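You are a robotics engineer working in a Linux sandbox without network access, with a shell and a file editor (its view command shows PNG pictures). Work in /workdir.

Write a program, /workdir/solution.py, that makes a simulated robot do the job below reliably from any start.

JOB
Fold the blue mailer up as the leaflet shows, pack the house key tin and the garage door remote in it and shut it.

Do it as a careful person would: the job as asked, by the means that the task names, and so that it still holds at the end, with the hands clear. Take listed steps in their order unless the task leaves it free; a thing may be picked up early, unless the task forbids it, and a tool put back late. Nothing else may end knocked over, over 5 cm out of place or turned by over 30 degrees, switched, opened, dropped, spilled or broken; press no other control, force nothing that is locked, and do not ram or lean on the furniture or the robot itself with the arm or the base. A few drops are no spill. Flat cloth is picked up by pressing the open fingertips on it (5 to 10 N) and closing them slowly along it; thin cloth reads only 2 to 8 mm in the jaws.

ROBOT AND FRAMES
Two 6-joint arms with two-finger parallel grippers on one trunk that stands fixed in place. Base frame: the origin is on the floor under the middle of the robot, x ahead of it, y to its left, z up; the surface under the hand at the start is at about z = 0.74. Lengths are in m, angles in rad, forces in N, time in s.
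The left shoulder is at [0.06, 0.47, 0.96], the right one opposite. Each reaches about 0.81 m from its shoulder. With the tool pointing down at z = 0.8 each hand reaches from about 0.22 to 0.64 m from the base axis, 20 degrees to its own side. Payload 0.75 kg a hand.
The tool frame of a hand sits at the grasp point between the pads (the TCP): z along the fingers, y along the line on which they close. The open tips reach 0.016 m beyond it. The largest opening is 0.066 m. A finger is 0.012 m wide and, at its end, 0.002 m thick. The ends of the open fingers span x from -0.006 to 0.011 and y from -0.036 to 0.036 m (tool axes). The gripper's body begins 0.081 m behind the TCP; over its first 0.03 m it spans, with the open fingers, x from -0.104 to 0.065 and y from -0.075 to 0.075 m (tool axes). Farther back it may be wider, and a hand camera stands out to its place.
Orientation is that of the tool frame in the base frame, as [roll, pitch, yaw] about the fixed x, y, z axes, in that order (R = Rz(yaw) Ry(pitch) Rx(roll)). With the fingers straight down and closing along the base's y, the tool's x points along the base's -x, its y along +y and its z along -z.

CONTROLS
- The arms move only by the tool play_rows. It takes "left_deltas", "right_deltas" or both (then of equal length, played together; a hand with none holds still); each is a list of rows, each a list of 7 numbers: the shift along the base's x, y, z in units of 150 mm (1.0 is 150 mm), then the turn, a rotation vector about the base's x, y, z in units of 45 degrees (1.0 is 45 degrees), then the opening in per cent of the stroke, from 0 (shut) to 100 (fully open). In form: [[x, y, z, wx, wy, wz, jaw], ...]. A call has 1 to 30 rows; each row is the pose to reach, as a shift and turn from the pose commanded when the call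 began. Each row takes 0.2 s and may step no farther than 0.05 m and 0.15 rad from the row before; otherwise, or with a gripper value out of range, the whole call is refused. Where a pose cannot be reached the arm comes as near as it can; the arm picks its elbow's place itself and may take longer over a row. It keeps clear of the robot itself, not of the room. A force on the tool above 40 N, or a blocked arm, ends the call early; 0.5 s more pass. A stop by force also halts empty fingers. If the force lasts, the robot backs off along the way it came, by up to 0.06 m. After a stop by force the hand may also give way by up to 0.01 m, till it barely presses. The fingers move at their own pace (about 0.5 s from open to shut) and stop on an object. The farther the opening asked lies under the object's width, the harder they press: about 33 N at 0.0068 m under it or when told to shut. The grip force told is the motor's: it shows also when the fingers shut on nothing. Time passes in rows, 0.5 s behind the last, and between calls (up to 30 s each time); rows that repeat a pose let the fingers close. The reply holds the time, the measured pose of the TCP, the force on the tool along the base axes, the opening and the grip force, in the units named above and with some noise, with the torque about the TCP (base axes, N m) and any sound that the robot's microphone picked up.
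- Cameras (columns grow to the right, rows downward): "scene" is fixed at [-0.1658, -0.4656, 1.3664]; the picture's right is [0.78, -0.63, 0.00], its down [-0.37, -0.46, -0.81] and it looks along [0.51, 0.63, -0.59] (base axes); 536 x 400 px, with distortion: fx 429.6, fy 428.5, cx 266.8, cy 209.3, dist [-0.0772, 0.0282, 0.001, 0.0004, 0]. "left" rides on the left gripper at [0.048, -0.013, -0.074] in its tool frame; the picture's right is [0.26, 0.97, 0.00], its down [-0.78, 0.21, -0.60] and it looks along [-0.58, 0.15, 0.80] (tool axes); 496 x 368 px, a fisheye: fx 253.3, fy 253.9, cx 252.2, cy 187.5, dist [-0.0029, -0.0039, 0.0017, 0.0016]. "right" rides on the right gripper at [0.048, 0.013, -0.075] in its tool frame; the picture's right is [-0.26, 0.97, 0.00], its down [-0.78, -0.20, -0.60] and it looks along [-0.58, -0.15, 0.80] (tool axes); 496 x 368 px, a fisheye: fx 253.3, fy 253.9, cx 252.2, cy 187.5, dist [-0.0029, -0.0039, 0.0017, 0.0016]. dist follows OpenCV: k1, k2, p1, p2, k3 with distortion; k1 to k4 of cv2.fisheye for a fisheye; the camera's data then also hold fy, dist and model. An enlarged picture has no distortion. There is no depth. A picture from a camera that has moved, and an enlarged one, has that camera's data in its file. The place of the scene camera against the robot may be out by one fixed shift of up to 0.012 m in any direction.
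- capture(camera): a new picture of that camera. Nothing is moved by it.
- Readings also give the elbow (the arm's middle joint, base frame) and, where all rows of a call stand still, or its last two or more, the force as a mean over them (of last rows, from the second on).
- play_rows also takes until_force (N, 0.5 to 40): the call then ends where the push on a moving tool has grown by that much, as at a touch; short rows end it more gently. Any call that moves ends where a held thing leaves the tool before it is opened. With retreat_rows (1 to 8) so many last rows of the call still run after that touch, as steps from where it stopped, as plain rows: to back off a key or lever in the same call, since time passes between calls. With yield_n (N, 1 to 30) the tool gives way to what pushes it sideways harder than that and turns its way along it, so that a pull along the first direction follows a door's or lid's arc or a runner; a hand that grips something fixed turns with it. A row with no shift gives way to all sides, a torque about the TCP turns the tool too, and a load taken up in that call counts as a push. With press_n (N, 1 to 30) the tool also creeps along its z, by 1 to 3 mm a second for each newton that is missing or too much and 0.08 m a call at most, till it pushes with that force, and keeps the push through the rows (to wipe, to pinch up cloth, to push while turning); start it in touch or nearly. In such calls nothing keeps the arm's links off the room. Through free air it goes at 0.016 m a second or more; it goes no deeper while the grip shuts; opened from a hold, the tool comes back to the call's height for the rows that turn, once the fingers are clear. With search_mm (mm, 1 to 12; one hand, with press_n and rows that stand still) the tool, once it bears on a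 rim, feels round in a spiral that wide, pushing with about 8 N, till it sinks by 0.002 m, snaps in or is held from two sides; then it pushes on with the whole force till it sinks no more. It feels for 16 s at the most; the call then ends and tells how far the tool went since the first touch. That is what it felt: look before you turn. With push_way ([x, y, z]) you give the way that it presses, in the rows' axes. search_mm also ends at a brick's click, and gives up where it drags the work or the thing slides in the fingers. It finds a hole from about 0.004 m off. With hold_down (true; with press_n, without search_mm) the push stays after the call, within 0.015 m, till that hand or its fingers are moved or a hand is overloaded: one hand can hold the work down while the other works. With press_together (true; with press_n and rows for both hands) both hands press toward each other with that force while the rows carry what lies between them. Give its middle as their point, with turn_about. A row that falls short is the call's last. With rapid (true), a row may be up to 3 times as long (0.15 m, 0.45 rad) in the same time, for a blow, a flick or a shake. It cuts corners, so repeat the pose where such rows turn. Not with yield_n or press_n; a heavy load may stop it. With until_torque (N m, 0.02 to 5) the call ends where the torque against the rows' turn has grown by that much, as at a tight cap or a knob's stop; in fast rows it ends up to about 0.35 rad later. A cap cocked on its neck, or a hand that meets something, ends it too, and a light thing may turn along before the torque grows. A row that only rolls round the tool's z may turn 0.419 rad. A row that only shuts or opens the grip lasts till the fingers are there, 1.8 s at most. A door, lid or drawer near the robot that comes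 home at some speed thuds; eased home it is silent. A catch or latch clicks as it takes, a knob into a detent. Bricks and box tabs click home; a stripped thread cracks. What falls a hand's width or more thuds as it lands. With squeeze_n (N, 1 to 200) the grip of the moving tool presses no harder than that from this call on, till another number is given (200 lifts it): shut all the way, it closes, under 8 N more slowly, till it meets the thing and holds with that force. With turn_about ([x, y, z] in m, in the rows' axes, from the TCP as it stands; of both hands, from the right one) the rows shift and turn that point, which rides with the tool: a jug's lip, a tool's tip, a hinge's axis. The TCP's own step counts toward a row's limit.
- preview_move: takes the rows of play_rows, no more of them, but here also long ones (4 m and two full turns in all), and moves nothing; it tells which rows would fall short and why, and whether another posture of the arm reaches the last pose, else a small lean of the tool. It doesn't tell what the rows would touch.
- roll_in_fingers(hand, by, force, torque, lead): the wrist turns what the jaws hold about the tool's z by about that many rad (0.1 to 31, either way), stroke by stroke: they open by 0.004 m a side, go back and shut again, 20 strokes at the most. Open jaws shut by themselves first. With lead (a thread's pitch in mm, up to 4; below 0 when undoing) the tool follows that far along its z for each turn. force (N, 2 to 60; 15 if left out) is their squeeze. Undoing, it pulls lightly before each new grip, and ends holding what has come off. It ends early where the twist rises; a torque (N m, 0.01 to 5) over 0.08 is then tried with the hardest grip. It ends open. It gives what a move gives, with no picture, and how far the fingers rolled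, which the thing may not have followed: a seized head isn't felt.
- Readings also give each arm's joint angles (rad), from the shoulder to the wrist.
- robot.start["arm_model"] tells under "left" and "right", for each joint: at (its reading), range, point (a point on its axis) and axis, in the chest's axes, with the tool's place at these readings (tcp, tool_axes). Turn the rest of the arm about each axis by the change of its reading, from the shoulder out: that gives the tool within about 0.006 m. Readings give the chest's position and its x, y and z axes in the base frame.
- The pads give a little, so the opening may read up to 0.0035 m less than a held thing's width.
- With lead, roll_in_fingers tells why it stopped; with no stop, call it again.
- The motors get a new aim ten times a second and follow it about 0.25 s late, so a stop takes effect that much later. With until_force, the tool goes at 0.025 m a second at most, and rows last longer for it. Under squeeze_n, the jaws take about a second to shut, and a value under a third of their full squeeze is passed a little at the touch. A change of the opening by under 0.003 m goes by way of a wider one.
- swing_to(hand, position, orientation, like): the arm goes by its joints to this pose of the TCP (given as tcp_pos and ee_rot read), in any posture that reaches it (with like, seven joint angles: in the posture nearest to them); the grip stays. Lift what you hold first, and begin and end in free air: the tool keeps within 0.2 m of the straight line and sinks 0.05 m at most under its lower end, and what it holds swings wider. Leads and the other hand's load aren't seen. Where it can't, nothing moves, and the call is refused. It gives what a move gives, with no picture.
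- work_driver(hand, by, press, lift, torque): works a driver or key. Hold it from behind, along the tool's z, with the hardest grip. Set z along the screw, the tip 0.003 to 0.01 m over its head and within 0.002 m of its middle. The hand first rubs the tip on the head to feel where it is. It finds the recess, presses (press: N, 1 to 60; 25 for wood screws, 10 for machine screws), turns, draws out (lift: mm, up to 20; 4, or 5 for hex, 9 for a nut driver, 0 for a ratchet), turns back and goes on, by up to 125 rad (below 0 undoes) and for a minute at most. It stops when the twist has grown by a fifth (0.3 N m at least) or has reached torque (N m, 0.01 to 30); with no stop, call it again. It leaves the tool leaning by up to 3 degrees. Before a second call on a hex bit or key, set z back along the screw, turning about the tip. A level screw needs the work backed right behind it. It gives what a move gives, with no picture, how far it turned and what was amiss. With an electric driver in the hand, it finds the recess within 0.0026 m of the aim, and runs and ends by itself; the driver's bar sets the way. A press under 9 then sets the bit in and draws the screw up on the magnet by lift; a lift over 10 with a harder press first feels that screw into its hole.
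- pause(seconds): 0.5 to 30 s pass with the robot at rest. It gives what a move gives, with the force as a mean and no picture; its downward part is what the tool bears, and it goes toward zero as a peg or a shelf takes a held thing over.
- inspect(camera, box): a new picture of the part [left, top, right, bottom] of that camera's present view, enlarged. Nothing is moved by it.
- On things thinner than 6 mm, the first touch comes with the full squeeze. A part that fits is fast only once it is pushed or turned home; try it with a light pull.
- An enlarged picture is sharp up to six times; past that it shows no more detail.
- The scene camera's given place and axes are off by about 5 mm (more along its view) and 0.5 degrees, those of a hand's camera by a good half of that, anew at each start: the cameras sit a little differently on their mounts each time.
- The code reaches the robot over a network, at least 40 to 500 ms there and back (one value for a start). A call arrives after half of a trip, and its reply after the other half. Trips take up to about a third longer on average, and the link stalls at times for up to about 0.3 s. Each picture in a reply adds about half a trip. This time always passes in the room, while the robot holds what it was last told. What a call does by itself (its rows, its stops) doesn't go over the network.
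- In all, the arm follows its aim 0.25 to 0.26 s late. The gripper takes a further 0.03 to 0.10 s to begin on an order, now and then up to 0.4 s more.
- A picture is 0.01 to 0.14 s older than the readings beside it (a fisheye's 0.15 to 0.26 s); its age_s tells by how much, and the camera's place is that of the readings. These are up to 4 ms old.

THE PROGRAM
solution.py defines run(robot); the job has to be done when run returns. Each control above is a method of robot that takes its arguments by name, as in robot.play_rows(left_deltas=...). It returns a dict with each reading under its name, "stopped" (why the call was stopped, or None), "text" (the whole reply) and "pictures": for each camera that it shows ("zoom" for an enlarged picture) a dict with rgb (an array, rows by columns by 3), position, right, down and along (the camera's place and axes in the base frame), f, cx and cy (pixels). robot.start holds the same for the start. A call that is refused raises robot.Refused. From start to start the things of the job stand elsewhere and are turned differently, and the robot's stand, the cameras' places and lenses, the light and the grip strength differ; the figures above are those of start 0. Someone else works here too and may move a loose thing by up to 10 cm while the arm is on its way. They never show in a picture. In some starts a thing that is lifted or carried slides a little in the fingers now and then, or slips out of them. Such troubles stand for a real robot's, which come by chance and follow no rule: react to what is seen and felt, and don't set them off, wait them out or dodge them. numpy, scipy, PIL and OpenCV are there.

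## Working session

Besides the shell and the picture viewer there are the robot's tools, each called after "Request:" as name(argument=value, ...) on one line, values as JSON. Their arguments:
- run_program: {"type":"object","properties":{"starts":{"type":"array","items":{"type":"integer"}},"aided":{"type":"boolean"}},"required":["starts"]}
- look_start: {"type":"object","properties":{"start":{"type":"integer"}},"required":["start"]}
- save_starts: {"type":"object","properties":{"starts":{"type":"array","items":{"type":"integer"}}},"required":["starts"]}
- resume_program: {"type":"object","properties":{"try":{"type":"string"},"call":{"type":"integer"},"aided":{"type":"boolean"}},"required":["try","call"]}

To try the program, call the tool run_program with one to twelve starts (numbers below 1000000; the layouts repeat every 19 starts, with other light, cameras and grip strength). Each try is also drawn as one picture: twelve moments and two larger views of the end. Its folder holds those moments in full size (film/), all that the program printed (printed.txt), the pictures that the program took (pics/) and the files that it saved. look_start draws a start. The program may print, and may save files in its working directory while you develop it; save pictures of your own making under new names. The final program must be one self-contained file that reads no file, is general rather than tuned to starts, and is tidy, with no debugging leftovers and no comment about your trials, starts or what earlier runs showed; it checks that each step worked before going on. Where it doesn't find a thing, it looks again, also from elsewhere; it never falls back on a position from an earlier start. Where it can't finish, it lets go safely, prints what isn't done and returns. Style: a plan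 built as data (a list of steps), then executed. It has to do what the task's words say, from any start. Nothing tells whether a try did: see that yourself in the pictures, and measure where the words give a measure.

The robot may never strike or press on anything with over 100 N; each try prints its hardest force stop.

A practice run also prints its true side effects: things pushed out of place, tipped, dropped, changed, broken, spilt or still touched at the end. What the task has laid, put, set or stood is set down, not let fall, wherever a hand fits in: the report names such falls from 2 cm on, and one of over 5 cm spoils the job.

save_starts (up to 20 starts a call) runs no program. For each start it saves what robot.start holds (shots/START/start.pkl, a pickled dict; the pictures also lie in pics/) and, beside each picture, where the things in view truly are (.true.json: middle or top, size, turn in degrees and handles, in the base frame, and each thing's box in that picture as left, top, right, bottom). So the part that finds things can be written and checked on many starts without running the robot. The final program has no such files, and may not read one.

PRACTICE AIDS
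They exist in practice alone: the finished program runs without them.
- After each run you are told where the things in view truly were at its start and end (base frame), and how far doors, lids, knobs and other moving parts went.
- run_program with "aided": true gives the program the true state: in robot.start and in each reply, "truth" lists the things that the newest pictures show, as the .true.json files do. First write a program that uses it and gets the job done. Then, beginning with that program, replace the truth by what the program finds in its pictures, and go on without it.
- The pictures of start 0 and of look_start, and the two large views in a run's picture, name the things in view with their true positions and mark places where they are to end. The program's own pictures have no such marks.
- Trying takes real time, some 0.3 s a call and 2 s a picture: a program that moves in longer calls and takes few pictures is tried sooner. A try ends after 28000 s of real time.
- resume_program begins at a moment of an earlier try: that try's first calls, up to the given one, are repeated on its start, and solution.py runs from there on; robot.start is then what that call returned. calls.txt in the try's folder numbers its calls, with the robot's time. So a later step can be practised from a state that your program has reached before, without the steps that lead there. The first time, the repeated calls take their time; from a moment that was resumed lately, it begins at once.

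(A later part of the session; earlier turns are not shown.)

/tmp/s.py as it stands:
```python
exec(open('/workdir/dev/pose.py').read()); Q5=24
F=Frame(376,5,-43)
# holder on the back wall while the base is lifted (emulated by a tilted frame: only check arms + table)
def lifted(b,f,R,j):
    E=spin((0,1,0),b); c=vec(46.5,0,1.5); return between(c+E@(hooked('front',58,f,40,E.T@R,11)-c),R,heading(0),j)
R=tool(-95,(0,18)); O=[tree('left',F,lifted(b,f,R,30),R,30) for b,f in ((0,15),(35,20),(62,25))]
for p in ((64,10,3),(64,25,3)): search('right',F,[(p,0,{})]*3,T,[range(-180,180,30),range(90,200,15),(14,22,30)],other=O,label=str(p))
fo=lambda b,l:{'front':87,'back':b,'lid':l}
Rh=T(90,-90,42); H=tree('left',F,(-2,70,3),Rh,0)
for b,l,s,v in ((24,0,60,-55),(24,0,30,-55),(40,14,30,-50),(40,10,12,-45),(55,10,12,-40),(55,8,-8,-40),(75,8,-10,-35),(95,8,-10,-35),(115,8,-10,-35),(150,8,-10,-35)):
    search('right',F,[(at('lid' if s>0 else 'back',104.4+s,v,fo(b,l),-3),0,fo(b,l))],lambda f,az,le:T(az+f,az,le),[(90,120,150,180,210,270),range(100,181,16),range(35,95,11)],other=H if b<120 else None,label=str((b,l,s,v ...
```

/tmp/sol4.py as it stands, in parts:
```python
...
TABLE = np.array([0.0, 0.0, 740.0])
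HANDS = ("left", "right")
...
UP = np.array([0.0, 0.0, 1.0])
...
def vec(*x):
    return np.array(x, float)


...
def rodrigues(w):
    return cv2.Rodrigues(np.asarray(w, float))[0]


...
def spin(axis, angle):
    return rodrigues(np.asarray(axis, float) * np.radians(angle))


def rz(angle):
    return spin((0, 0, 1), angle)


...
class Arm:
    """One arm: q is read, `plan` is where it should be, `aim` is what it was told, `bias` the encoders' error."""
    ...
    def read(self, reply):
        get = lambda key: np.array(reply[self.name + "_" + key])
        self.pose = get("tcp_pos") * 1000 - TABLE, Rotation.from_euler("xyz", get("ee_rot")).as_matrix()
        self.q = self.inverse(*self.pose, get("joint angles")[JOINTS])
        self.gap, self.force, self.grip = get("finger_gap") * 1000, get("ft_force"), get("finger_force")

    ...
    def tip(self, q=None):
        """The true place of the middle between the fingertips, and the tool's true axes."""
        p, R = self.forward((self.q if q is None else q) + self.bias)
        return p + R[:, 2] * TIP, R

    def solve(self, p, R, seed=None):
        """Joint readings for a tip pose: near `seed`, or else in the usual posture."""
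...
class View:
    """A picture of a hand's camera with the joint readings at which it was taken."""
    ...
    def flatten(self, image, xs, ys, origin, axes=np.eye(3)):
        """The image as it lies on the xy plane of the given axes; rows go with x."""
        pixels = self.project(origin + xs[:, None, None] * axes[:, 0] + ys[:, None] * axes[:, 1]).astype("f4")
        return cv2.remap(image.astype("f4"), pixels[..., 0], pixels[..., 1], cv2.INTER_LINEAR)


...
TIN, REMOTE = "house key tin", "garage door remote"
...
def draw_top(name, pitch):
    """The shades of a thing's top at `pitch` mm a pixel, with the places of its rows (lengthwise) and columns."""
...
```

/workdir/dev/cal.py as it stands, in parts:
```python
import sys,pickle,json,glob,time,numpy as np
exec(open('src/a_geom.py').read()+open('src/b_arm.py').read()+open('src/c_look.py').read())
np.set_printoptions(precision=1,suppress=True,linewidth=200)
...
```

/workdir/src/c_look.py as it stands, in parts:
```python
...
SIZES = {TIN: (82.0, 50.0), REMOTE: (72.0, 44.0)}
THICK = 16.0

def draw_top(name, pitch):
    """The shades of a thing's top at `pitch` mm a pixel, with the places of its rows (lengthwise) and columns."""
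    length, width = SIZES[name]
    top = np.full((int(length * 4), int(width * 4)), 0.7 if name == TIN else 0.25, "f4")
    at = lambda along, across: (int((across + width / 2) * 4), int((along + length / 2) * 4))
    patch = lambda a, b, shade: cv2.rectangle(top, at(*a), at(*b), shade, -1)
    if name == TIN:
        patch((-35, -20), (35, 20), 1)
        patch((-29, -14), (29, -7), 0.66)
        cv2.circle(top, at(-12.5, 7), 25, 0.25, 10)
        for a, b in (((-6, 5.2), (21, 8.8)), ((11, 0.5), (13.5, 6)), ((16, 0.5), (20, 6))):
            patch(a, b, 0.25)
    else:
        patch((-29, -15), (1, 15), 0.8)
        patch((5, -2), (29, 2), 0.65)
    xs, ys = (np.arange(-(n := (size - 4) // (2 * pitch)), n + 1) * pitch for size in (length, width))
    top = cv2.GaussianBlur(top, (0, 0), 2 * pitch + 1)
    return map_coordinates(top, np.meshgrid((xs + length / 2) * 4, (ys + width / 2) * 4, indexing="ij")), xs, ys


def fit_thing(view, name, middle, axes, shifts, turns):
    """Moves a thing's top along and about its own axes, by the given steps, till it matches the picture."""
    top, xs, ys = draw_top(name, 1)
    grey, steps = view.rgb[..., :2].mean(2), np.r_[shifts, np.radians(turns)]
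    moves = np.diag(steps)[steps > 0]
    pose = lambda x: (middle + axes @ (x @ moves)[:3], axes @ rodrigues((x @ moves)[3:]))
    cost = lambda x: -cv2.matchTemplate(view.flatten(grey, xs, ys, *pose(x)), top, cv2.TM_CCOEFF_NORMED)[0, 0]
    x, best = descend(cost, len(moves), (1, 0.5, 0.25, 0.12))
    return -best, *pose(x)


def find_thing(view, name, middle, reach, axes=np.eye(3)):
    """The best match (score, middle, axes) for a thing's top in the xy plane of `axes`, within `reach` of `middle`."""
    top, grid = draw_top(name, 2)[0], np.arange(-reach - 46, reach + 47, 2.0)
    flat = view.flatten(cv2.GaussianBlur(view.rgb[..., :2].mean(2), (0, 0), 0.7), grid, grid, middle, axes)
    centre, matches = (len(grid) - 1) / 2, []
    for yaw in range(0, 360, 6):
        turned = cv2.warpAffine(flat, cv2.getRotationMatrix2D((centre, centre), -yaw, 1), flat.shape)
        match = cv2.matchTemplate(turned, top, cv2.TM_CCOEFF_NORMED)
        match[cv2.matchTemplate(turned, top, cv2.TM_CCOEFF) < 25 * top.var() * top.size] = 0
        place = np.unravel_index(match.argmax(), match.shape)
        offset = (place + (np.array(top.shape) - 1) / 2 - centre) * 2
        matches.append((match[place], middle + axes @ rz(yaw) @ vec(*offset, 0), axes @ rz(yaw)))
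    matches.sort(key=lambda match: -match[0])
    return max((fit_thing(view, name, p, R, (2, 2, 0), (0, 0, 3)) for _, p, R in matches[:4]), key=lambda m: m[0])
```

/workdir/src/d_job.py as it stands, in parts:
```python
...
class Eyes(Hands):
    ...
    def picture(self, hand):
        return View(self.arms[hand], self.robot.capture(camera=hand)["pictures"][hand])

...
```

```bash
cd /workdir; cat dev/dry.py | head -80; cat dev/lg.py; cat dev/mont.py
```

```text
"""dry run of solution.py with ideal arms; reports clearances"""
import sys,pickle,numpy as np,os,runpy
from scipy.spatial import cKDTree
from scipy.spatial.transform import Rotation as Rot
import cv2
M={}; exec(compile(open('/workdir/solution.py').read(),'solution.py','exec'),M); os.makedirs('/tmp/dry',exist_ok=True); os.chdir('/tmp/dry')
def loft(levels,step=4):
    P=[]
    for (d0,*a),(d1,*b) in zip(levels,levels[1:]):
        for k in np.linspace(0,1,int((d1-d0)/step)+2):
            x0,x1,y0,y1=np.array(a)*(1-k)+np.array(b)*k; d=d0+(d1-d0)*k
            xs=np.linspace(x0,x1,int((x1-x0)/step)+2); ys=np.linspace(y0,y1,int((y1-y0)/step)+2)
            if (d==levels[0][0] or d==levels[-1][0]): P+=[(x,y,-d) for x in xs for y in ys]
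            else: P+=[(x,y,-d) for x in xs for y in (y0,y1)]+[(x,y,-d) for x in (x0,x1) for y in ys]
    return np.array(P)
def bx(d0,d1,*a): return loft([(d0,*a),(d1,*a)],7)
FING=loft([(0,-6,6,0,2),(50,-23,21,4.5,22.5),(66,-29,26,6,26),(77,-27,24,7,26),(88,-20,20,7,26)])
def parts(h,jaw):
    fy=-13 if h=='left' else 13
    return {'finger':np.r_[FING+[0,jaw/2,0],(FING+[0,jaw/2,0])*[1,-1,1]],**BODY,'cube':CUBE+[0,fy,0]}
BODY={'bar':np.r_[bx(88,118,-21,21,-76,76),bx(100,120,-37,28,-35,35)],'d405':np.r_[bx(111,155,-117,-68,-24,24),bx(128,150,-68,-40,-12,12)],'wrist':np.r_[bx(100,150,-40,14,-18,18),bx(150,225,-31,31,-31,31)]}
CUBE=np.r_[bx(87,110,40,62,-11,11),bx(98,106,20,40,-4,4)]
def cloud(arm,q,jaw):
    p,R=arm.tip(q); C={k:v@R.T+p for k,v in parts(arm.name,jaw).items()}
    _,_,A,P=arm.chain(q+arm.bias); w=p-R[:,2]*200; e=P[2]; ax=A[3]*np.sign(A[3]@(w-e)); L=(w-e)@ax
    n=np.cross(ax,[0,0,1]); n/=np.linalg.norm(n); m=np.cross(ax,n)
    C['forearm']=np.array([w-ax*s+32*(n*np.cos(t)+m*np.sin(t)) for s in np.arange(0,L,12) for t in np.arange(0,6.28,0.52)])
    return C
def pdist(P,name,pose):
    R,t=pose; Q=(P-t)@R; dz=abs(Q[:,2]-1.5)-1.5; poly=np.array(M['PANELS'][name][3],float)
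    near=(dz<12)&(Q[:,:2]>poly.min(0)-12).all(1)&(Q[:,:2]<poly.max(0)+12).all(1)
    if not near.any(): return 99
    Q=Q[near]; dz=dz[near]; c=poly.astype('f4')
    e=np.array([max(0,-cv2.pointPolygonTest(c,(float(x),float(y)),True)) for x,y in Q[:,:2]])
    return np.where(e>0,np.hypot(e,np.maximum(dz,0)),dz).min()
def clearances(g,Q,J,hands):
    C={h:cloud(g.arms[h],Q[h],J[h]) for h in Q}; out={}; poses=M['panel_poses'](g.state)
    for h in hands:
        for k,P in C[h].items():
            if k!='finger': out[h[0]+'.'+k+'/table']=P[:,2].min()
            out[h[0]+'.'+k+'/stand']=np.hypot(np.maximum(P[:,0]-180,0),np.maximum(P[:,2]-117,0)).min()-8
            out[h[0]+'.'+k+'/leaflet']=np.hypot(np.maximum((650+P[:,2]*0.35-P[:,0])*0.94,0),np.maximum(abs(P[:,1]-110)-230,0)).min()-8
            out[h[0]+'.'+k+'/vases']=min(np.linalg.norm(np.maximum([1,-1,1]*(P-c),0)[:,[0]]*0+np.maximum(np.c_[c[0]-P[:,0],P[:,1]-c[1],P[:,2]-c[2]],0),axis=1).min() for c in (np.array([378,-435,155]),np.array([275,-400,50])))-10
            L=g.frame.local(P); r=getattr(g,'roll',0); c=np.array([0,-np.sign(r)*121,0]); L=(L-c)@M['spin']((1,0,0),r)+c
            if L[:,2].min()<215 and k!='finger' and 'x' in g.state:
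                for n in poses:
                    if k=='finger' and abs(poses[n][0][2,2]-1)<1e-3 and poses[n][1][2]<1 and not r: continue
                    out[h[0]+'.'+k+'/'+n]=pdist(L,n,poses[n])+((4.6 if J[h]>4 or not getattr(g,'pinch',{}).get(h) else 9) if k=='finger' else 0)
    for k,P in C['left'].items():
        T=cKDTree(P)
        for m,S in C['right'].items(): out['l.%s/r.%s'%(k,m)]=min(99,T.query(S,distance_upper_bound=30)[0].min())-8
    return out
class Mock:
    dry=None
    class Refused(Exception): pass
    def __init__(s):
        s.start=pickle.load(open('/workdir/shots/11/start.pkl','rb')); s.r=dict(s.start,text='',stopped=None); s.t=0; s.q=None; s.n=0; s.place=eval(os.environ.get('PLACE','370,53,-7'))
    def play_rows(s,**k):
        g=s.dry; s.n+=1; s.r=dict(s.r); hs=[h for h in g.arms if h+'_deltas' in k]; n=len(k[hs[0]+'_deltas']); worst={}; s.t+=n*.2+.7
        if s.q is None: s.q={h:a.q.copy() for h,a in g.arms.items()}; s.aim={h:a.q.copy() for h,a in g.arms.items()}; s.j={h:66 for h in g.arms}
        P0={h:g.arms[h].forward(s.aim[h]) for h in hs}; qs={h:[] for h in hs}; last={h:np.zeros(6) for h in hs}
        for i in range(n):
            for h in hs:
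                a=g.arms[h]; w=np.array(k[h+'_deltas'][i]); p=P0[h][0]+w[:3]*150; R=Rot.from_rotvec(w[3:6]*np.pi/4).as_matrix()@P0[h][1]
                if np.linalg.norm(w[:3]-last[h][:3])*150>50 or (Rot.from_rotvec(w[3:6]*np.pi/4)*Rot.from_rotvec(last[h][3:6]*np.pi/4).inv()).magnitude()>.15: print('   ROW TOO LONG',h,i)
                last[h]=w; s.aim[h]=a.inverse(p,R,s.aim[h]); s.q[h]=np.clip(s.q[h],s.aim[h]-M['PLAY'],s.aim[h]+M['PLAY']); s.j[h]=w[6]*.66; qs[h].append(np.degrees(s.q[h]))
            if s.n>=SKIP and (i%2==0 or i==n-1):
                for key,v in clearances(g,s.q,s.j,hs).items():
                    if v<worst.get(key,(99,))[0]: worst[key]=(v,i+1)
        note=''
        for h in hs:
            p,R=g.arms[h].forward(s.q[h]); s.r[h+'_tcp_pos']=(p+M['TABLE'])/1000; s.r[h+'_ee_rot']=Rot.from_matrix(R).as_euler('xyz'); s.r[h+'_joint angles']=np.insert(s.q[h],2,0); s.r[h+'_finger_gap']=s.j[h]/1000
            Q=np.array(qs[h])
            if os.environ.get('Q') or abs(Q[:,4]).min()<(27 if k.get('press_n') else 16) or abs(Q[:,[3,5]]).max()>163 or Q[:,1].max()>66 or Q[:,2].min()<14: note+=' %s q%s q5min %.0f'%(h[0],Q[-1].round().astype(int),abs(Q[:,4]).min())
        bad=' '.join('%s=%.0f@%d'%(k,*v) for k,v in worst.items() if v[0]<4)
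        if (bad or note) and s.n>=SKIP:
            f=sys._getframe()
            while f.f_code.co_name in ('play_rows','play','go','swing','together','call','move','jaws','press','rise','look','look_round'): f=f.f_back
            print('#%d %s:%d (%d rows)'%(s.n,f.f_code.co_name,f.f_lineno,n),note,bad)
        return s.r
import sys,json,pickle,numpy as np
exec(open('/workdir/src/a_geom.py').read()); exec(open('/workdir/src/b_arm.py').read())
np.set_printoptions(precision=1,suppress=True,linewidth=200)
ST=pickle.load(open('/workdir/shots/11/start.pkl','rb')); A={h:Arm(h,ST) for h in HANDS}
CAL11={'left':[-0.04,0.91,-0.52,-1.98,3.4,0.28],'right':[1.18,0,0.44,-2.45,-1.6,-0.14]}
for h in HANDS: A[h].bias=np.radians(CAL11[h])
run,a,b=sys.argv[1],int(sys.argv[2]),int(sys.argv[3]); hs=sys.argv[4:] or HANDS
import glob
for l in open(glob.glob('/workdir/runs/%s*/log.txt'%run)[0]):
    d=json.loads(l)
    if a<=d['n']<=b: print(d['n'],''.join(h[0] for h in d['hands']),*['%s %s F%s'%(h[0],A[h].tip(np.array(d[h][2]))[0],np.round(d[h][3]).astype(int)) for h in hs],{k:v for k,v in (d['opt'] or {}).items() if k!='push_way'} or '')
import sys,glob
from PIL import Image, ImageDraw
cols=int(sys.argv[1]); sc=float(sys.argv[2]); fs=[]
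for a in sys.argv[3:]: fs+=sorted(glob.glob(a))
ims=[Image.open(f).convert('RGB') for f in fs]
W=int(max(i.size[0] for i in ims)*sc);H=int(max(i.size[1] for i in ims)*sc)
M=Image.new('RGB',(W*cols,H*((len(ims)+cols-1)//cols)))
for j,(f,im) in enumerate(zip(fs,ims)):
    im=im.resize((int(im.size[0]*sc),int(im.size[1]*sc)),Image.LANCZOS); ImageDraw.Draw(im).text((3,3),f.split('/')[-1][:-4],fill=(255,255,0))
    M.paste(im,((j%cols)*W,(j//cols)*H))
M.save('/workdir/pics/m0.png')
```

```bash
cd /workdir; python3 dev/mont.py 3 0.6 runs/065_start1/z132* runs/065_start1/z151* runs/065_start1/z204* runs/065_start1/z266* runs/065_start1/z389* runs/065_start1/z411*; cat dev/lg.py >/dev/null; cat > dev/lg.py <<'E'
"""lg.py RUN a b [hand]: the per-call log"""
import sys,json,glob
run,a,b=sys.argv[1],int(sys.argv[2]),int(sys.argv[3]); hs=sys.argv[4:] or ['left','right']
f=lambda x:' '.join('%.0f'%v for v in x)
for l in open(glob.glob('/workdir/runs/%s/log.txt'%run)[0]):
    d=json.loads(l)
    if a<=d['n']<=b: print(d['n'],d['by'],*['| %s %s lag %s F %s g%.1f'%(h[0],f(d[h]['at']),f(d[h]['lag']),f(d[h]['F']),d[h]['gap']) for h in hs])
E
python3 dev/lg.py 065_start1 113 150
```

```text
114 fold_back | l 17 119 164 lag -1 -2 1 F -1 2 0 g65.8 | r -45 -60 61 lag -1 2 -1 F 1 0 2 g1.8
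115 fold_back | l 220 76 120 lag 1 -0 -1 F -4 3 2 g50.0 | r -45 -61 60 lag -1 1 -2 F -0 0 2 g1.8
116 fold_back | l 208 69 80 lag -3 -1 1 F -3 4 1 g50.0 | r -46 -61 60 lag -2 1 -2 F 0 0 2 g1.8
117 fold_back | l 177 36 65 lag 1 -0 -0 F -2 3 2 g50.0 | r -46 -61 60 lag -2 1 -3 F -1 0 3 g1.8
118 pinch | l 177 36 65 lag 1 -1 -0 F -2 4 2 g1.8 | r -46 -62 59 lag -2 1 -3 F 0 -0 2 g1.8
119 fold_back | l 89 49 121 lag 19 -1 11 F 9 7 7 g2.3 | r -45 -45 36 lag -1 -1 -0 F -12 -6 6 g1.8
120 fold_back | l 52 49 93 lag 8 -1 9 F 6 6 13 g1.6 | r -45 -45 36 lag -1 -2 -0 F -13 -5 7 g1.8
121 fold_back | l 52 48 88 lag 16 -2 13 F 10 16 19 g2.4 | r -44 -46 36 lag -0 -3 -0 F -12 -6 8 g2.1
122 fold_back | l 49 47 86 lag 21 -3 16 F 12 16 20 g2.2 | r -45 -47 36 lag -1 -4 -0 F -12 -8 8 g2.1
123 fold_back | l 42 47 81 lag 14 -3 11 F 7 4 12 g1.9 | r -44 -47 36 lag 0 -4 -0 F -9 -6 10 g2.2
124 fold_back | l 40 48 79 lag 13 -2 9 F 6 4 11 g1.8 | r -43 -47 36 lag 1 -4 -0 F -9 -6 10 g2.2
125 fold_back | l 107 51 98 lag 2 1 1 F -2 3 3 g1.8 | r -42 -43 36 lag 2 1 0 F -3 -2 5 g1.8
126 fold_back | l 107 51 98 lag 2 1 1 F 0 0 -1 g30.1 | r -42 -43 36 lag 2 1 0 F -3 -2 6 g1.8
127 fold_back | l 138 86 116 lag 3 1 0 F 2 -3 -2 g30.1 | r -42 -42 36 lag 2 1 0 F -3 -2 5 g1.8
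128 fold_back | l 75 116 182 lag -0 -1 2 F -0 0 -2 g65.7 | r -42 -42 36 lag 2 1 0 F -2 -3 7 g1.8
129 fold_back | l 76 116 183 lag 0 -1 1 F 0 0 -3 g65.7 | r -42 -42 36 lag 2 1 0 F -3 -2 5 g1.8
133 f | l 74 114 184 lag 0 -2 2 F -0 -0 -2 g65.7 | r -44 -42 36 lag 2 1 0 F -2 -2 6 g1.8
134 aside | l 172 228 205 lag 1 -1 5 F 2 -5 -1 g65.7 | r -43 -42 36 lag 3 1 0 F -3 -3 7 g1.8
135 hold | l 172 229 205 lag 0 1 -0 F 1 -3 -0 g65.7 | r -34 6 37 lag 1 2 -1 F -4 -1 2 g1.8
136 hold | l -71 263 205 lag -1 1 -0 F 3 -1 -0 g65.7 | r -46 -39 36 lag -0 3 0 F -2 -5 5 g1.8
137 hold | l -71 263 205 lag -1 1 -0 F 3 -2 -1 g65.7 | r -47 -40 36 lag -1 2 1 F 0 5 8 g1.8
138 hold | l -71 99 164 lag -2 0 -6 F -3 3 -1 g65.7 | r -47 -40 36 lag -1 2 1 F 1 6 6 g1.8
139 hold | l -70 98 164 lag 0 -1 0 F -3 2 0 g65.7 | r -47 -40 36 lag -1 2 1 F 0 5 5 g1.8
142 fold_ear | l 80 154 64 lag -3 -0 -2 F -6 0 2 g0.0 | r -47 -45 36 lag -1 2 1 F 1 4 4 g1.8
143 fold_ear | l 76 128 33 lag -0 -1 -1 F 2 0 1 g0.0 | r -46 -45 36 lag -0 2 1 F 2 5 5 g1.8
144 fold_ear | l 71 112 17 lag -0 1 -0 F -5 2 2 g0.0 | r -46 -45 36 lag -0 2 1 F 2 4 5 g1.8
145 fold_ear | l 28 60 20 lag -0 3 1 F -2 2 1 g0.0 | r -46 -46 36 lag 0 1 1 F 1 1 4 g1.8
146 fold_ear | l 23 134 56 lag 2 3 1 F 5 -1 -4 g0.0 | r -46 -46 36 lag 0 1 1 F -0 2 4 g1.8
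147 fold_ear | l -69 146 170 lag 1 -2 4 F 3 -2 1 g65.7 | r -46 -46 36 lag 0 1 1 F 1 3 4 g1.8
148 fold_ear | l -69 147 170 lag -0 0 -0 F 4 -3 -0 g65.7 | r -46 -46 36 lag 0 1 1 F 0 2 4 g1.8
```

View /workdir/pics/m0.png

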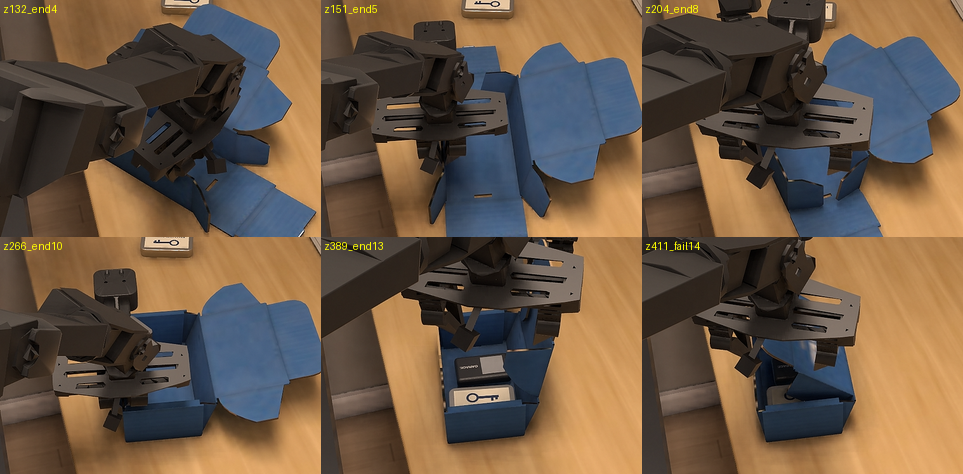

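```bash
cd /workdir; grep -A12 '== 9' runs/065_start11/dev.txt | cut -c1-170; grep -A12 '== 3' runs/065_start7/dev.txt | cut -c1-170; n=$(grep '== 9' runs/065_start11/dev.txt | sed 's/.*#\([0-9]*\).*/\1/'); python3 dev/lg.py 065_start11 $((n+4)) $((n+16)); echo; python3 dev/lg.py 065_start1 209 220; echo;  python3 dev/lg.py 065_start14 226 237
```

```text
== 9 fold_side #219 t441
#238 v22 fold_side m0.02 379 24 5 back=73 RBE=90(74) RO=51 RT=90(36) RI=90(67)
!! Trouble('the right tab has not clicked home') [('fold_side', 1017), ('require', 703)]
#239 TRUE fail9 RFE=86 RI=67 RT=36
== 3 fold_front #73 t152
#77 v10 drag m0.01 361 108 -23
#88 v11 drag m0.01 386 19 -3
#99 v12 drag m0.02 392 -2 0
#113 v13 front_gaps m0.02 391 -4 -0 LFE=-11 RFE=-8 z=6 roll=0 pitch=1
#136 v14 fold_front m0.02 401 -5 -1 front=0 LFE=2 RFE=2(-3)
!! Trouble('the front wall has not stayed up') [('fold_front', 884), ('require', 703)]
#137 TRUE fail3 LFE=-3 RFE=-3
223 fold_side | l -45 65 59 lag 2 0 0 F 1 -2 -3 g1.7 | r 12 -159 57 lag -2 -1 -5 F -3 0 2 g0.1
224 fold_side | l -44 47 36 lag 2 0 1 F -1 5 2 g1.7 | r 12 -151 64 lag -2 0 -5 F -3 -1 0 g0.1
225 fold_side | l -45 46 35 lag 2 -0 0 F -1 4 2 g1.7 | r 13 -69 51 lag -1 -3 -5 F -2 -3 4 g44.9
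226 fold_side | l -45 46 35 lag 2 -1 0 F -2 2 4 g1.7 | r 11 -74 17 lag -3 -1 -6 F -4 -4 3 g26.9
227 fold_side | l -44 47 35 lag 3 -0 0 F -2 5 6 g1.8 | r 15 -80 17 lag 1 -7 -5 F -4 -8 6 g8.8
228 fold_side | l -45 46 35 lag 2 -1 0 F -0 2 4 g1.7 | r 12 -80 17 lag -2 -3 -6 F 6 6 2 g8.8
229 fold_side | l -45 46 35 lag 2 -1 0 F -1 3 4 g1.8 | r 14 -82 18 lag -0 -3 -2 F -6 -8 5 g9.4
230 fold_side | l -45 45 35 lag 1 -2 0 F -1 1 4 g1.7 | r 9 -82 7 lag -5 -3 -14 F 6 6 -1 g22.5
231 fold_side | l -46 45 35 lag 1 -2 0 F -1 1 5 g1.7 | r 7 -70 75 lag -1 -2 -7 F 2 0 2 g0.1
232 fold_side | l -46 45 35 lag 1 -2 0 F -1 1 4 g1.7 | r 7 -66 66 lag -1 -0 0 F -4 -2 2 g0.1
233 fold_side | l -46 45 35 lag 1 -2 0 F -1 0 4 g1.7 | r 9 -58 60 lag 1 8 -6 F -3 2 11 g0.1
234 fold_side | l -45 45 35 lag 1 -2 0 F -0 3 5 g1.7 | r 9 -108 94 lag -5 -8 -16 F 3 2 -3 g0.1
235 fold_side | l -45 45 35 lag 1 -2 0 F -0 1 6 g1.7 | r -57 -142 173 lag 4 2 3 F 4 2 -0 g66.2

209 fold_side | l -47 66 60 lag 1 1 1 F 2 -3 -2 g1.7 | r 13 -159 58 lag -1 -1 -4 F -3 -1 1 g0.1
210 fold_side | l -48 48 35 lag 0 1 0 F -3 4 4 g1.8 | r 13 -150 60 lag -1 1 -8 F -2 -2 -2 g0.1
211 fold_side | l -47 48 34 lag 1 0 0 F -1 6 5 g1.7 | r 14 -68 52 lag 0 -1 -4 F -4 -6 4 g45.4
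212 fold_side | l -47 48 34 lag 1 0 0 F -3 2 5 g1.7 | r 11 -73 16 lag -3 0 -7 F -4 -5 2 g27.5
213 fold_side | l -46 48 34 lag 2 0 -0 F -2 7 9 g1.8 | r 16 -79 16 lag 2 -6 -7 F -4 -8 6 g8.8
214 fold_side | l -47 48 34 lag 1 -0 0 F -1 4 3 g1.7 | r 14 -80 17 lag -0 -2 -6 F 6 5 0 g8.7
215 fold_side | l -46 47 34 lag 2 -0 0 F -2 5 6 g1.8 | r 15 -81 17 lag 1 -2 -4 F -6 -8 4 g9.4
216 fold_side | l -47 47 34 lag 1 -1 0 F -1 3 6 g1.7 | r 9 -83 3 lag -5 -4 -18 F 5 5 -3 g22.2
217 fold_side | l -47 47 34 lag 1 -1 0 F -1 4 5 g1.7 | r 7 -70 76 lag -1 -2 -6 F 1 0 1 g0.0
218 fold_side | l -47 47 34 lag 1 -1 0 F 0 2 6 g1.7 | r 8 -65 65 lag -0 1 -1 F -3 -3 2 g0.0
219 fold_side | l -46 47 34 lag 2 -1 -0 F 0 4 7 g1.8 | r 10 -62 59 lag 2 4 -7 F -8 -7 12 g0.0
220 fold_side | l -47 46 35 lag 1 -2 0 F -0 1 3 g1.7 | r 12 -101 97 lag -2 -1 -13 F 4 1 -3 g0.0

226 fold_side | l -45 64 62 lag 3 -1 2 F 2 -3 -3 g1.6 | r 10 -160 59 lag -4 -2 -3 F -3 -1 2 g0.0
227 fold_side | l -46 47 36 lag 2 1 0 F -3 5 4 g1.7 | r 11 -151 65 lag -3 -0 -4 F -4 -2 0 g0.0
228 fold_side | l -46 47 36 lag 2 0 0 F -2 4 4 g1.7 | r 12 -70 54 lag -2 -3 -3 F -4 -4 2 g45.8
229 fold_side | l -46 46 36 lag 2 -0 0 F -1 2 4 g1.8 | r 10 -75 19 lag -4 -2 -4 F -5 -3 2 g27.2
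230 fold_side | l -45 47 36 lag 2 0 0 F -2 6 7 g1.9 | r 14 -79 18 lag -0 -6 -4 F -5 -8 5 g8.8
231 fold_side | l -46 46 36 lag 2 -1 0 F -1 0 4 g2.0 | r 11 -80 18 lag -3 -3 -5 F 6 7 -0 g8.7
232 fold_side | l -46 45 36 lag 1 -1 0 F -1 4 6 g1.9 | r 11 -81 18 lag -3 -2 -3 F -4 -6 4 g9.4
233 fold_side | l -46 45 36 lag 1 -1 0 F -0 3 5 g1.8 | r 8 -85 4 lag -6 -6 -17 F 5 6 -2 g21.9
234 fold_side | l -46 45 36 lag 2 -2 0 F -0 2 6 g1.8 | r 6 -71 77 lag -2 -3 -5 F 1 0 1 g0.0
235 fold_side | l -46 45 36 lag 2 -2 0 F -0 3 6 g1.8 | r 5 -66 65 lag -3 0 -1 F -3 -2 2 g0.0
236 fold_side | l -45 46 36 lag 2 -1 0 F -1 3 7 g1.9 | r 8 -62 58 lag -0 4 -8 F -8 -9 12 g0.0
237 fold_side | l -46 45 36 lag 2 -2 0 F -0 1 4 g1.8 | r 12 -104 97 lag -2 -4 -13 F 4 2 -3 g0.0
```

```bash
cd /workdir; for s in 7 1 14 11; do echo $s; python3 dev/lg.py 065_start$s 40 100 | grep ' arch' | tail -n +3; done
```

```text
7
1
60 arch | l -95 109 8 lag 2 3 -1 F -1 0 8 g65.7 | r -93 -104 7 lag 5 1 -2 F -3 -4 8 g66.0
61 arch | l -97 94 7 lag 1 9 -1 F -8 17 12 g66.1 | r -99 -92 7 lag -1 -7 -1 F -3 -14 10 g66.1
62 arch | l -97 91 8 lag 1 10 -0 F -2 10 3 g66.1 | r -99 -92 7 lag -1 -10 -1 F -6 -16 10 g66.1
63 arch | l -98 83 8 lag -0 5 -1 F -9 16 16 g66.1 | r -99 -84 6 lag -1 -6 -1 F -5 -16 13 g66.1
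64 arch | l -98 77 8 lag -1 2 -0 F -3 5 2 g66.1 | r -100 -78 6 lag -2 -4 -1 F -3 -6 2 g66.1
65 arch | l -98 75 7 lag 0 4 -1 F -8 14 16 g66.1 | r -99 -77 6 lag -1 -6 -1 F -4 -16 15 g66.1
66 arch | l -95 108 53 lag 2 0 -5 F -1 0 -2 g66.1 | r -96 -109 52 lag 2 -1 -5 F 1 -0 -3 g66.1
14
77 arch | l -96 107 8 lag 2 1 -1 F -0 0 7 g65.5 | r -99 -108 7 lag -1 -2 -2 F 1 -1 7 g65.5
78 arch | l -98 94 7 lag 0 8 -1 F -3 11 6 g65.9 | r -96 -92 7 lag 2 -7 -1 F -7 -15 11 g66.3
79 arch | l -98 90 7 lag -0 8 -1 F -3 11 11 g65.9 | r -96 -88 7 lag 2 -6 -0 F -3 -7 2 g66.3
80 arch | l -98 85 7 lag -0 7 -0 F -5 15 10 g65.9 | r -96 -84 6 lag 2 -6 -1 F -7 -16 13 g66.3
81 arch | l -98 81 7 lag -0 6 -0 F -3 10 7 g65.9 | r -94 -81 7 lag 4 -6 -0 F -4 -10 4 g66.3
82 arch | l -98 76 8 lag -0 4 -0 F -2 9 7 g65.9 | r -94 -75 7 lag 4 -4 -0 F -4 -8 8 g66.3
83 arch | l -98 109 57 lag 0 2 -0 F -1 0 -3 g65.8 | r -94 -109 53 lag 4 -2 -4 F 0 0 -4 g66.3
11
74 arch | l -97 107 8 lag 1 2 -1 F -0 1 11 g65.4 | r -98 -105 7 lag -0 0 -2 F 0 -1 5 g65.4
75 arch | l -96 95 8 lag 2 10 -1 F -6 20 14 g66.0 | r -96 -92 7 lag 2 -7 -0 F -7 -16 11 g66.2
76 arch | l -98 84 9 lag -0 3 1 F -2 4 1 g66.0 | r -97 -86 8 lag 1 -4 0 F -2 -5 2 g66.2
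77 arch | l -98 83 8 lag -0 6 -0 F -7 17 15 g66.0 | r -96 -85 7 lag 2 -8 -0 F -8 -15 12 g66.2
78 arch | l -98 77 8 lag -0 2 -0 F -2 5 2 g66.0 | r -96 -79 7 lag 1 -4 0 F -3 -4 1 g66.2
79 arch | l -98 75 8 lag 0 3 -0 F -4 14 14 g66.0 | r -95 -77 7 lag 2 -6 -0 F -6 -13 14 g66.2
80 arch | l -96 107 53 lag 2 -1 -5 F 0 -1 -3 g66.0 | r -94 -108 53 lag 4 -1 -4 F 0 0 -2 g65.8
```

```bash
cd /workdir; python3 dev/lg.py 065_start7 100 110 | grep ' arch' | tail -n +3; python3 dev/mont.py 4 0.5 runs/065_start1/pics/*_left.png >/dev/null; ls runs/065_start1/pics | sed -n 1,200p | awk 'NR%12==0' | head -20; ls runs/065_start1/v*thing* runs/065_start*/v*held*
```

```text
102 arch | l -97 108 8 lag 1 3 -1 F 1 -1 7 g65.6 | r -97 -104 8 lag 0 2 -1 F -2 -3 6 g66.0
103 arch | l -95 93 7 lag 3 8 -1 F -3 13 9 g66.1 | r -95 -93 7 lag 3 -7 -0 F -3 -12 7 g66.0
104 arch | l -95 89 7 lag 3 8 -1 F -3 15 8 g66.1 | r -94 -90 7 lag 4 -8 -0 F -4 -14 8 g66.0
105 arch | l -94 89 7 lag 4 11 -1 F -4 19 8 g66.1 | r -94 -90 7 lag 4 -12 -1 F -6 -20 11 g66.0
106 arch | l -94 89 7 lag 4 14 -1 F -5 24 11 g66.1 | r -94 -90 6 lag 4 -16 -1 F -6 -23 10 g66.0
107 arch | l -94 89 7 lag 4 17 -1 F -7 28 12 g66.1 | r -94 -90 6 lag 4 -19 -2 F -9 -26 10 g66.0
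108 arch | l -94 89 6 lag 4 20 -2 F -7 29 9 g66.2 | r -94 -90 6 lag 4 -22 -2 F -8 -28 9 g66.1
109 arch | l -95 107 65 lag 3 -1 7 F -0 1 -3 g66.1 | r -92 -109 63 lag 6 -1 6 F 0 -0 -3 g66.0
011_left.png
030_right.png
048_left.png
087_left.png
122_right.png
160_right.png
182_zoom.png
204_right.png
227_zoom.png
262_zoom.png
284_right.png
314_left.png
336_left.png
352_right.png
379_right.png
390_right.png
runs/065_start1/v001_thing.pkl
runs/065_start1/v002_thing.pkl
runs/065_start1/v025_thing.pkl
runs/065_start1/v026_thing.pkl
runs/065_start1/v027_thing.pkl
runs/065_start1/v028_thing.pkl
runs/065_start1/v029_thing.pkl
runs/065_start1/v031_held.pkl
runs/065_start1/v033_thing.pkl
runs/065_start1/v035_thing.pkl
runs/065_start1/v036_thing.pkl
runs/065_start1/v038_held.pkl
runs/065_start1/v040_thing.pkl
runs/065_start11/v005_held.pkl
runs/065_start14/v005_held.pkl
runs/065_start14/v033_held.pkl
runs/065_start14/v040_held.pkl
runs/065_start7/v005_held.pkl
runs/065_start7/v009_held.pkl
```

```bash
cd /workdir; cat > dev/views.py <<'E'
import pickle,glob,sys,numpy as np,cv2
exec(''.join(open('/workdir/src/%s.py'%n).read() for n in ('a_geom','b_arm','c_look')))
np.set_printoptions(precision=1,suppress=True,linewidth=200)
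def load(f):
    d=pickle.load(open(f,'rb')); st=pickle.load(open(sorted(glob.glob(f.rsplit('/',1)[0]+'/s[0-9]*.pkl'))[0],'rb'))[1]
    arms={h:Arm(h,st) for h in HANDS}
    for h,a in arms.items(): a.bias,a.mount=d['cal'][h]
    V=[]
    for h,q,lens in d['views']:
        arms[h].q=q; V.append(View(arms[h],lens))
    return d,V
E
cat > /tmp/a.py <<'E'
exec(open('/workdir/dev/views.py').read())
ims=[]
for f in ['065_start1/v026_thing','065_start1/v028_thing','065_start1/v031_held','065_start1/v038_held','065_start14/v005_held','065_start7/v009_held']:
    d,V=load('/workdir/runs/%s.pkl'%f); ims.append(V[0].lens['rgb'][...,::-1].copy())
cv2.imwrite('/workdir/pics/m0.png',np.vstack([np.hstack(ims[:3]),np.hstack(ims[3:])]))
E
python3 /tmp/a.py
```

```text
(no output)
```

View /workdir/pics/m0.png

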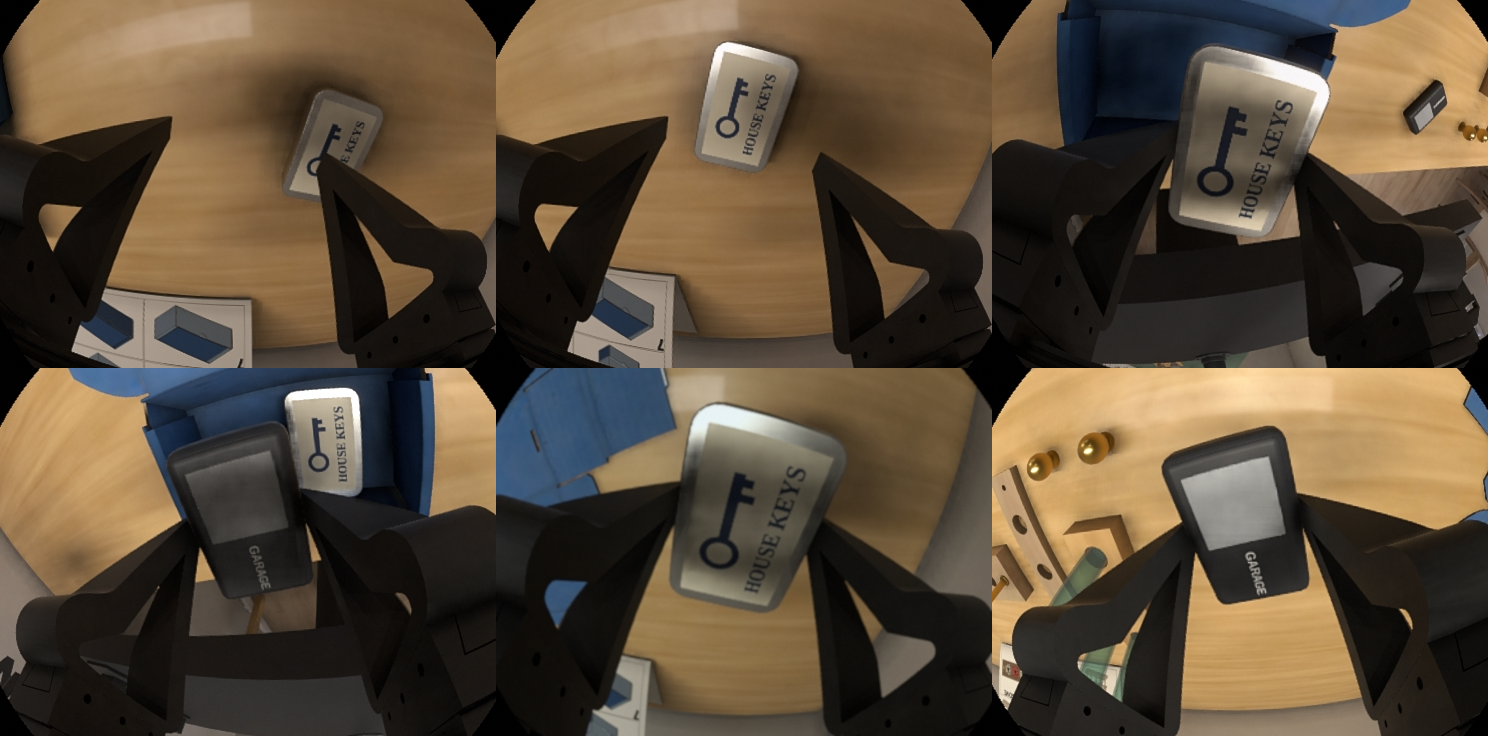

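```bash
cd /workdir; cat > /tmp/a.py <<'E'
exec(open('/workdir/dev/views.py').read())
ims=[]
xs,ys=np.arange(-50,50,.25),np.arange(-32,32,.25)
for f in ['065_start1/v028_thing','065_start14/v003_thing','065_start1/v036_thing','065_start14/v038_thing']:
    d,V=load('/workdir/runs/%s.pkl'%f); t=d['things'][d['name']]; print(t)
    c=np.array(t['centre'])*1000-TABLE+UP*8
    if 'start14' in f: c+=(2,-2,0)
    else: c+=(-3,3,0)
    ims.append(V[0].flatten(V[0].lens['rgb'],xs,ys,c,rz(t['yaw']))[...,::-1].clip(0,255).astype('u1'))
for n in (TIN,REMOTE):
    top,a,b=draw_top(n,.25); im=np.zeros((400,256,3),'u1'); i,j=int((a[0]+50)*4),int((b[0]+32)*4); im[i:i+len(a),j:j+len(b)]=top[...,None]*255; ims.append(im)
for im in ims:
    im[::40,::2]=(0,0,255); im[::2,8::40]=(0,0,255)
cv2.imwrite('/workdir/pics/m0.png',np.hstack(ims))
E
python3 /tmp/a.py
```

```text
{'name': 'house key tin', 'centre': [0.513, 0.374, 0.748], 'size': [0.082, 0.05, 0.016], 'yaw': 163.0, 'tilt': 0, 'foot_top_z': [0.74, 0.756]}
{'name': 'house key tin', 'centre': [0.389, 0.427, 0.748], 'size': [0.082, 0.05, 0.016], 'yaw': 95.0, 'tilt': 0, 'foot_top_z': [0.74, 0.756]}
{'name': 'garage door remote', 'centre': [0.366, -0.28, 0.748], 'size': [0.072, 0.044, 0.016], 'yaw': -37.0, 'tilt': 0, 'foot_top_z': [0.74, 0.756]}
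{'name': 'garage door remote', 'centre': [0.373, -0.275, 0.748], 'size': [0.072, 0.044, 0.016], 'yaw': -129.0, 'tilt': 0, 'foot_top_z': [0.74, 0.756]}
```

View /workdir/pics/m0.png

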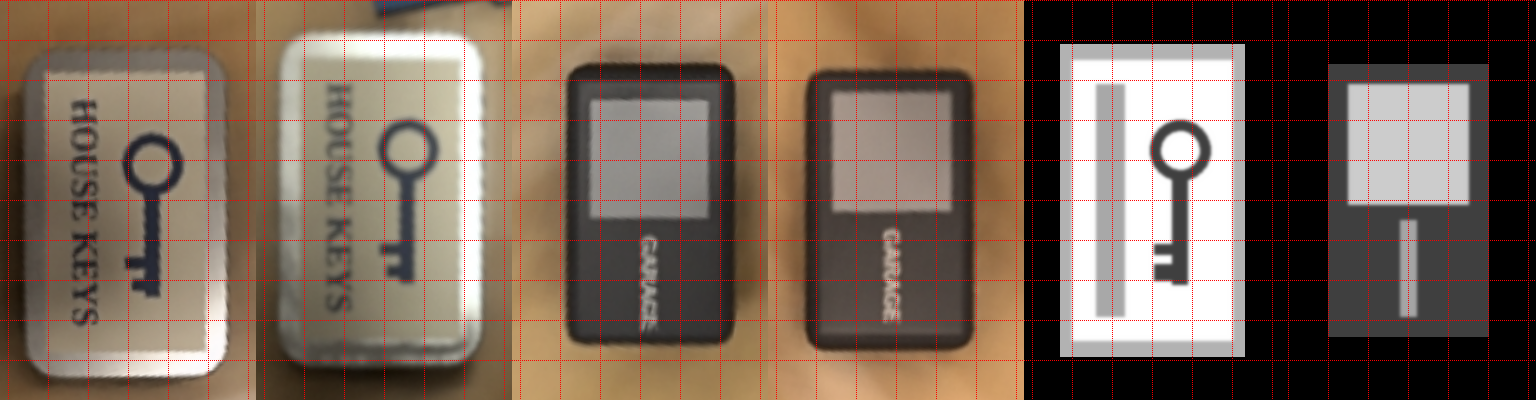

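```bash
cd /workdir; python3 - <<'E'
s=open('src/c_look.py').read()
i=s.index('def draw_top'); 
s=s[:i]+'''def draw_top(name, pitch):
    """The shades of a thing's matt top at `pitch` mm a pixel, with the places of its rows (lengthwise) and columns."""
    length, width = SIZES[name]
    top = np.full((int(length * 4), int(width * 4)), 1 if name == TIN else 0.3, "f4")
    at = lambda along, across: (int((across + width / 2) * 4), int((along + length / 2) * 4))
    patch = lambda a, b, shade: cv2.rectangle(top, at(*a), at(*b), shade, -1)
    if name == TIN:
        patch((-29, -13.5), (29, -7), 0.7)
        cv2.circle(top, at(-12.5, 7), 26, 0.25, 10)
        for a, b in (((-6, 5.2), (21, 8.8)), ((11, 0), (13.5, 6)), ((16, 1.5), (19, 6))):
            patch(a, b, 0.25)
    else:
        patch((-28.5, -15), (1.5, 15), 0.8)
        patch((6, -2), (29, 2), 0.6)
    rim = 16 if name == TIN else 5
    xs, ys = (np.arange(-(n := (size - rim) // (2 * pitch)), n + 1) * pitch for size in (length, width))
    top = cv2.GaussianBlur(top, (0, 0), 2 * pitch + 1)
    return map_coordinates(top, np.meshgrid((xs + length / 2) * 4, (ys + width / 2) * 4, indexing="ij")), xs, ys


def fit_thing(view, name, middle, axes, shifts, turns):
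    """Moves a thing's top along and about its own axes, by about the given spreads, till it matches the picture."""
    top, xs, ys = draw_top(name, 1)
    grey, spreads = view.rgb[..., :2].mean(2), np.r_[shifts, np.radians(turns)]
    shading = np.linalg.qr(np.c_[np.ones(top.size), np.repeat(xs, len(ys)), np.tile(ys, len(xs))])[0]
    pose = lambda x: (middle + axes @ (x * spreads)[:3], axes @ rodrigues((x * spreads)[3:]))

    def pattern(image, blur):
        values = cv2.GaussianBlur(image, (0, 0), blur).ravel()
        values = values - shading @ (values @ shading)
        return values / (np.linalg.norm(values) + 1e-6)

    x = np.zeros(6)
    for blur in (3, 3, 3, 2, 2, 1.2, 1.2, 0.7, 0.7):
        errors = lambda x: pattern(view.flatten(grey, xs, ys, *pose(x)), blur) - pattern(top, blur)
        r = errors(x)
        J = np.array([errors(x + step) - r for step in np.eye(6) * 0.1]).T * 10
        x -= np.linalg.solve(J.T @ J + 0.004 * np.eye(6), J.T @ r + 0.002 * x)
    return 1 - (errors(x) ** 2).sum() / 2, *pose(x)


'''+s[s.index('def find_thing'):]
s=s.replace("(2, 2, 0), (0, 0, 3))","(4, 4, 1), (0, 0, 5))")
open('src/c_look.py','w').write(s)
E
cat > /tmp/a.py <<'E'
exec(open('/workdir/dev/views.py').read())
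import time
G={'1':(-3,3,0),'14':(2,-2,0),'7':(0,0,0),'11':(0,0,0)}
for f in sorted(glob.glob('/workdir/runs/065*/v*_thing.pkl')):
    d,V=load(f); t=d['things'].get(d['name']); t0=time.time()
    sc,p,R=find_thing(V[0],d['name'],d['middle'],d['reach'])
    other=find_thing(V[0],TIN if d['name']!=TIN else REMOTE,d['middle'],d['reach'])[0]
    print(f[18:-10],d['name'][:5],d['reach'],'%.2f'%sc,t and (p-np.array(t['centre'])*1000+TABLE-UP*8-G[f.split('start')[1].split('/')[0]]).round(),'other %.2f'%other,end=' | ')
print()
for f in sorted(glob.glob('/workdir/runs/065*/v*_held.pkl')):
    d,V=load(f); name=d['name']; t=d['things'].get(name); view=V[0]; tip,R=view.arm.tip(view.q)
    score, p, axes = max((fit_thing(view, name, tip + R @ vec(x, 0, -9), R @ spin((1, 0, 0), 180) @ rz(yaw),
                                        (6, 2, 4), (2, 8, 2)) for yaw in (0, 180) for x in (-16, -8, 0, 8, 16)),key=lambda match: match[0])
    print(f[18:-9],name[:5],'%.2f'%score,(p - axes[:, 2] * THICK - tip) @ R,'pitch %.0f'%np.degrees((R.T@axes)[0,2]),(np.array(t['centre'])*1000-TABLE+G[f.split('start')[1].split('/')[0]]-tip)@R+(0,0,8))
E
python3 /tmp/a.py
```

```text
start1/v001 house 190 0.97 [-3.  1. -1.] other 0.67 | start1/v002 garag 190 0.97 [ 4. -0. -0.] other 0.52 | start1/v025 house 190 0.97 [-2.  1. -1.] other 0.69 | start1/v026 house 120 0.54 [-14. -18.  -1.] other 0.67 | start1/v027 house 190 0.96 [-3.  1. -1.] other 0.77 | start1/v028 house 120 0.91 [-2.  2. -2.] other 0.62 | start1/v029 house 190 0.96 [-2.  1. -1.] other 0.77 | start1/v033 house 40 0.91 [ 3. -2. -2.] other 0.66 | start1/v035 garag 190 0.98 [ 4. -0. -0.] other 0.52 | start1/v036 garag 120 0.98 [ 4. -0. -1.] other 0.53 | start1/v040 garag 40 0.98 [ 1.  1. -1.] other 0.94 | start11/v001 house 190 0.97 [-13.   7.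  -1.] other 0.72 | start11/v002 garag 190 0.97 [ 1.  5. -0.] other 0.50 | start11/v003 garag 190 0.97 [ 1.  5. -0.] other 0.50 | start11/v004 garag 120 0.95 [-0.  5. -0.] other 0.54 | start14/v001 house 190 0.96 [ 2.  0. -1.] other 0.74 | start14/v002 house 190 0.95 [ 1.  0. -0.] other 0.74 | start14/v003 house 120 0.97 [ 1. -0. -0.] other 0.67 | start14/v004 house 190 0.95 [1. 0. 0.] other 0.74 | start14/v006 garag 190 0.97 [-1. -0. -0.] other 0.52 | start14/v029 house 190 0.95 [ 2.  0. -1.] other 0.68 | start14/v030 house 120 0.89 [ 2.  1. -2.] other 0.69 | start14/v031 house 190 0.96 [ 2.  0. -1.] other 0.67 | start14/v035 house 40 0.90 [-0. -2. -1.] other 0.67 | start14/v037 garag 190 0.98 [-1. -1. -0.] other 0.52 | start14/v038 garag 120 0.98 [-1.  0. -1.] other 0.56 | start14/v042 garag 40 0.96 [ 1. -0. -0.] other 0.46 | start7/v001 house 190 0.94 [ 5.  1. -3.] other 0.68 | start7/v002 house 190 0.94 [ 4.  1. -3.] other 0.67 | start7/v003 house 120 0.94 [ 3.  0. -3.] other 0.72 | start7/v004 house 190 0.94 [ 5.  1. -3.] other 0.68 | start7/v006 garag 190 0.98 [ 6.  2. -0.] other 0.53 | start7/v007 garag 190 0.98 [ 6.  2. -0.] other 0.53 | start7/v008 garag 120 0.89 [4. 1. 0.] other 0.54 | 
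start1/v031 house 0.68 [ 1.2 -0.2  7.4] pitch -6 [-2.   0.2  6.8]
start1/v038 garag 0.83 [-1.1 -2.6 17.6] pitch -29 [ 1.  -0.   4.7]
start11/v005 garag 0.95 [-1.3  0.1 17.5] pitch -4 [ 2.  -4.3 14.2]
start14/v005 house 0.73 [-2.2  2.   7.1] pitch -2 [-0.7  1.9  5.8]
start14/v033 house 0.67 [2.  0.7 4.8] pitch -5 [ 1.  -0.2  3.4]
start14/v040 garag 0.76 [-5.5 -1.4 11.4] pitch -1 [-1.1 -0.5  6.7]
start7/v005 house 0.76 [-2.7 -0.8  8.6] pitch -1 [ 2.3 -3.7  4.6]
start7/v009 garag 0.95 [-1.1 -0.1  8. ] pitch 0 [4.8 0.  5.9]
```

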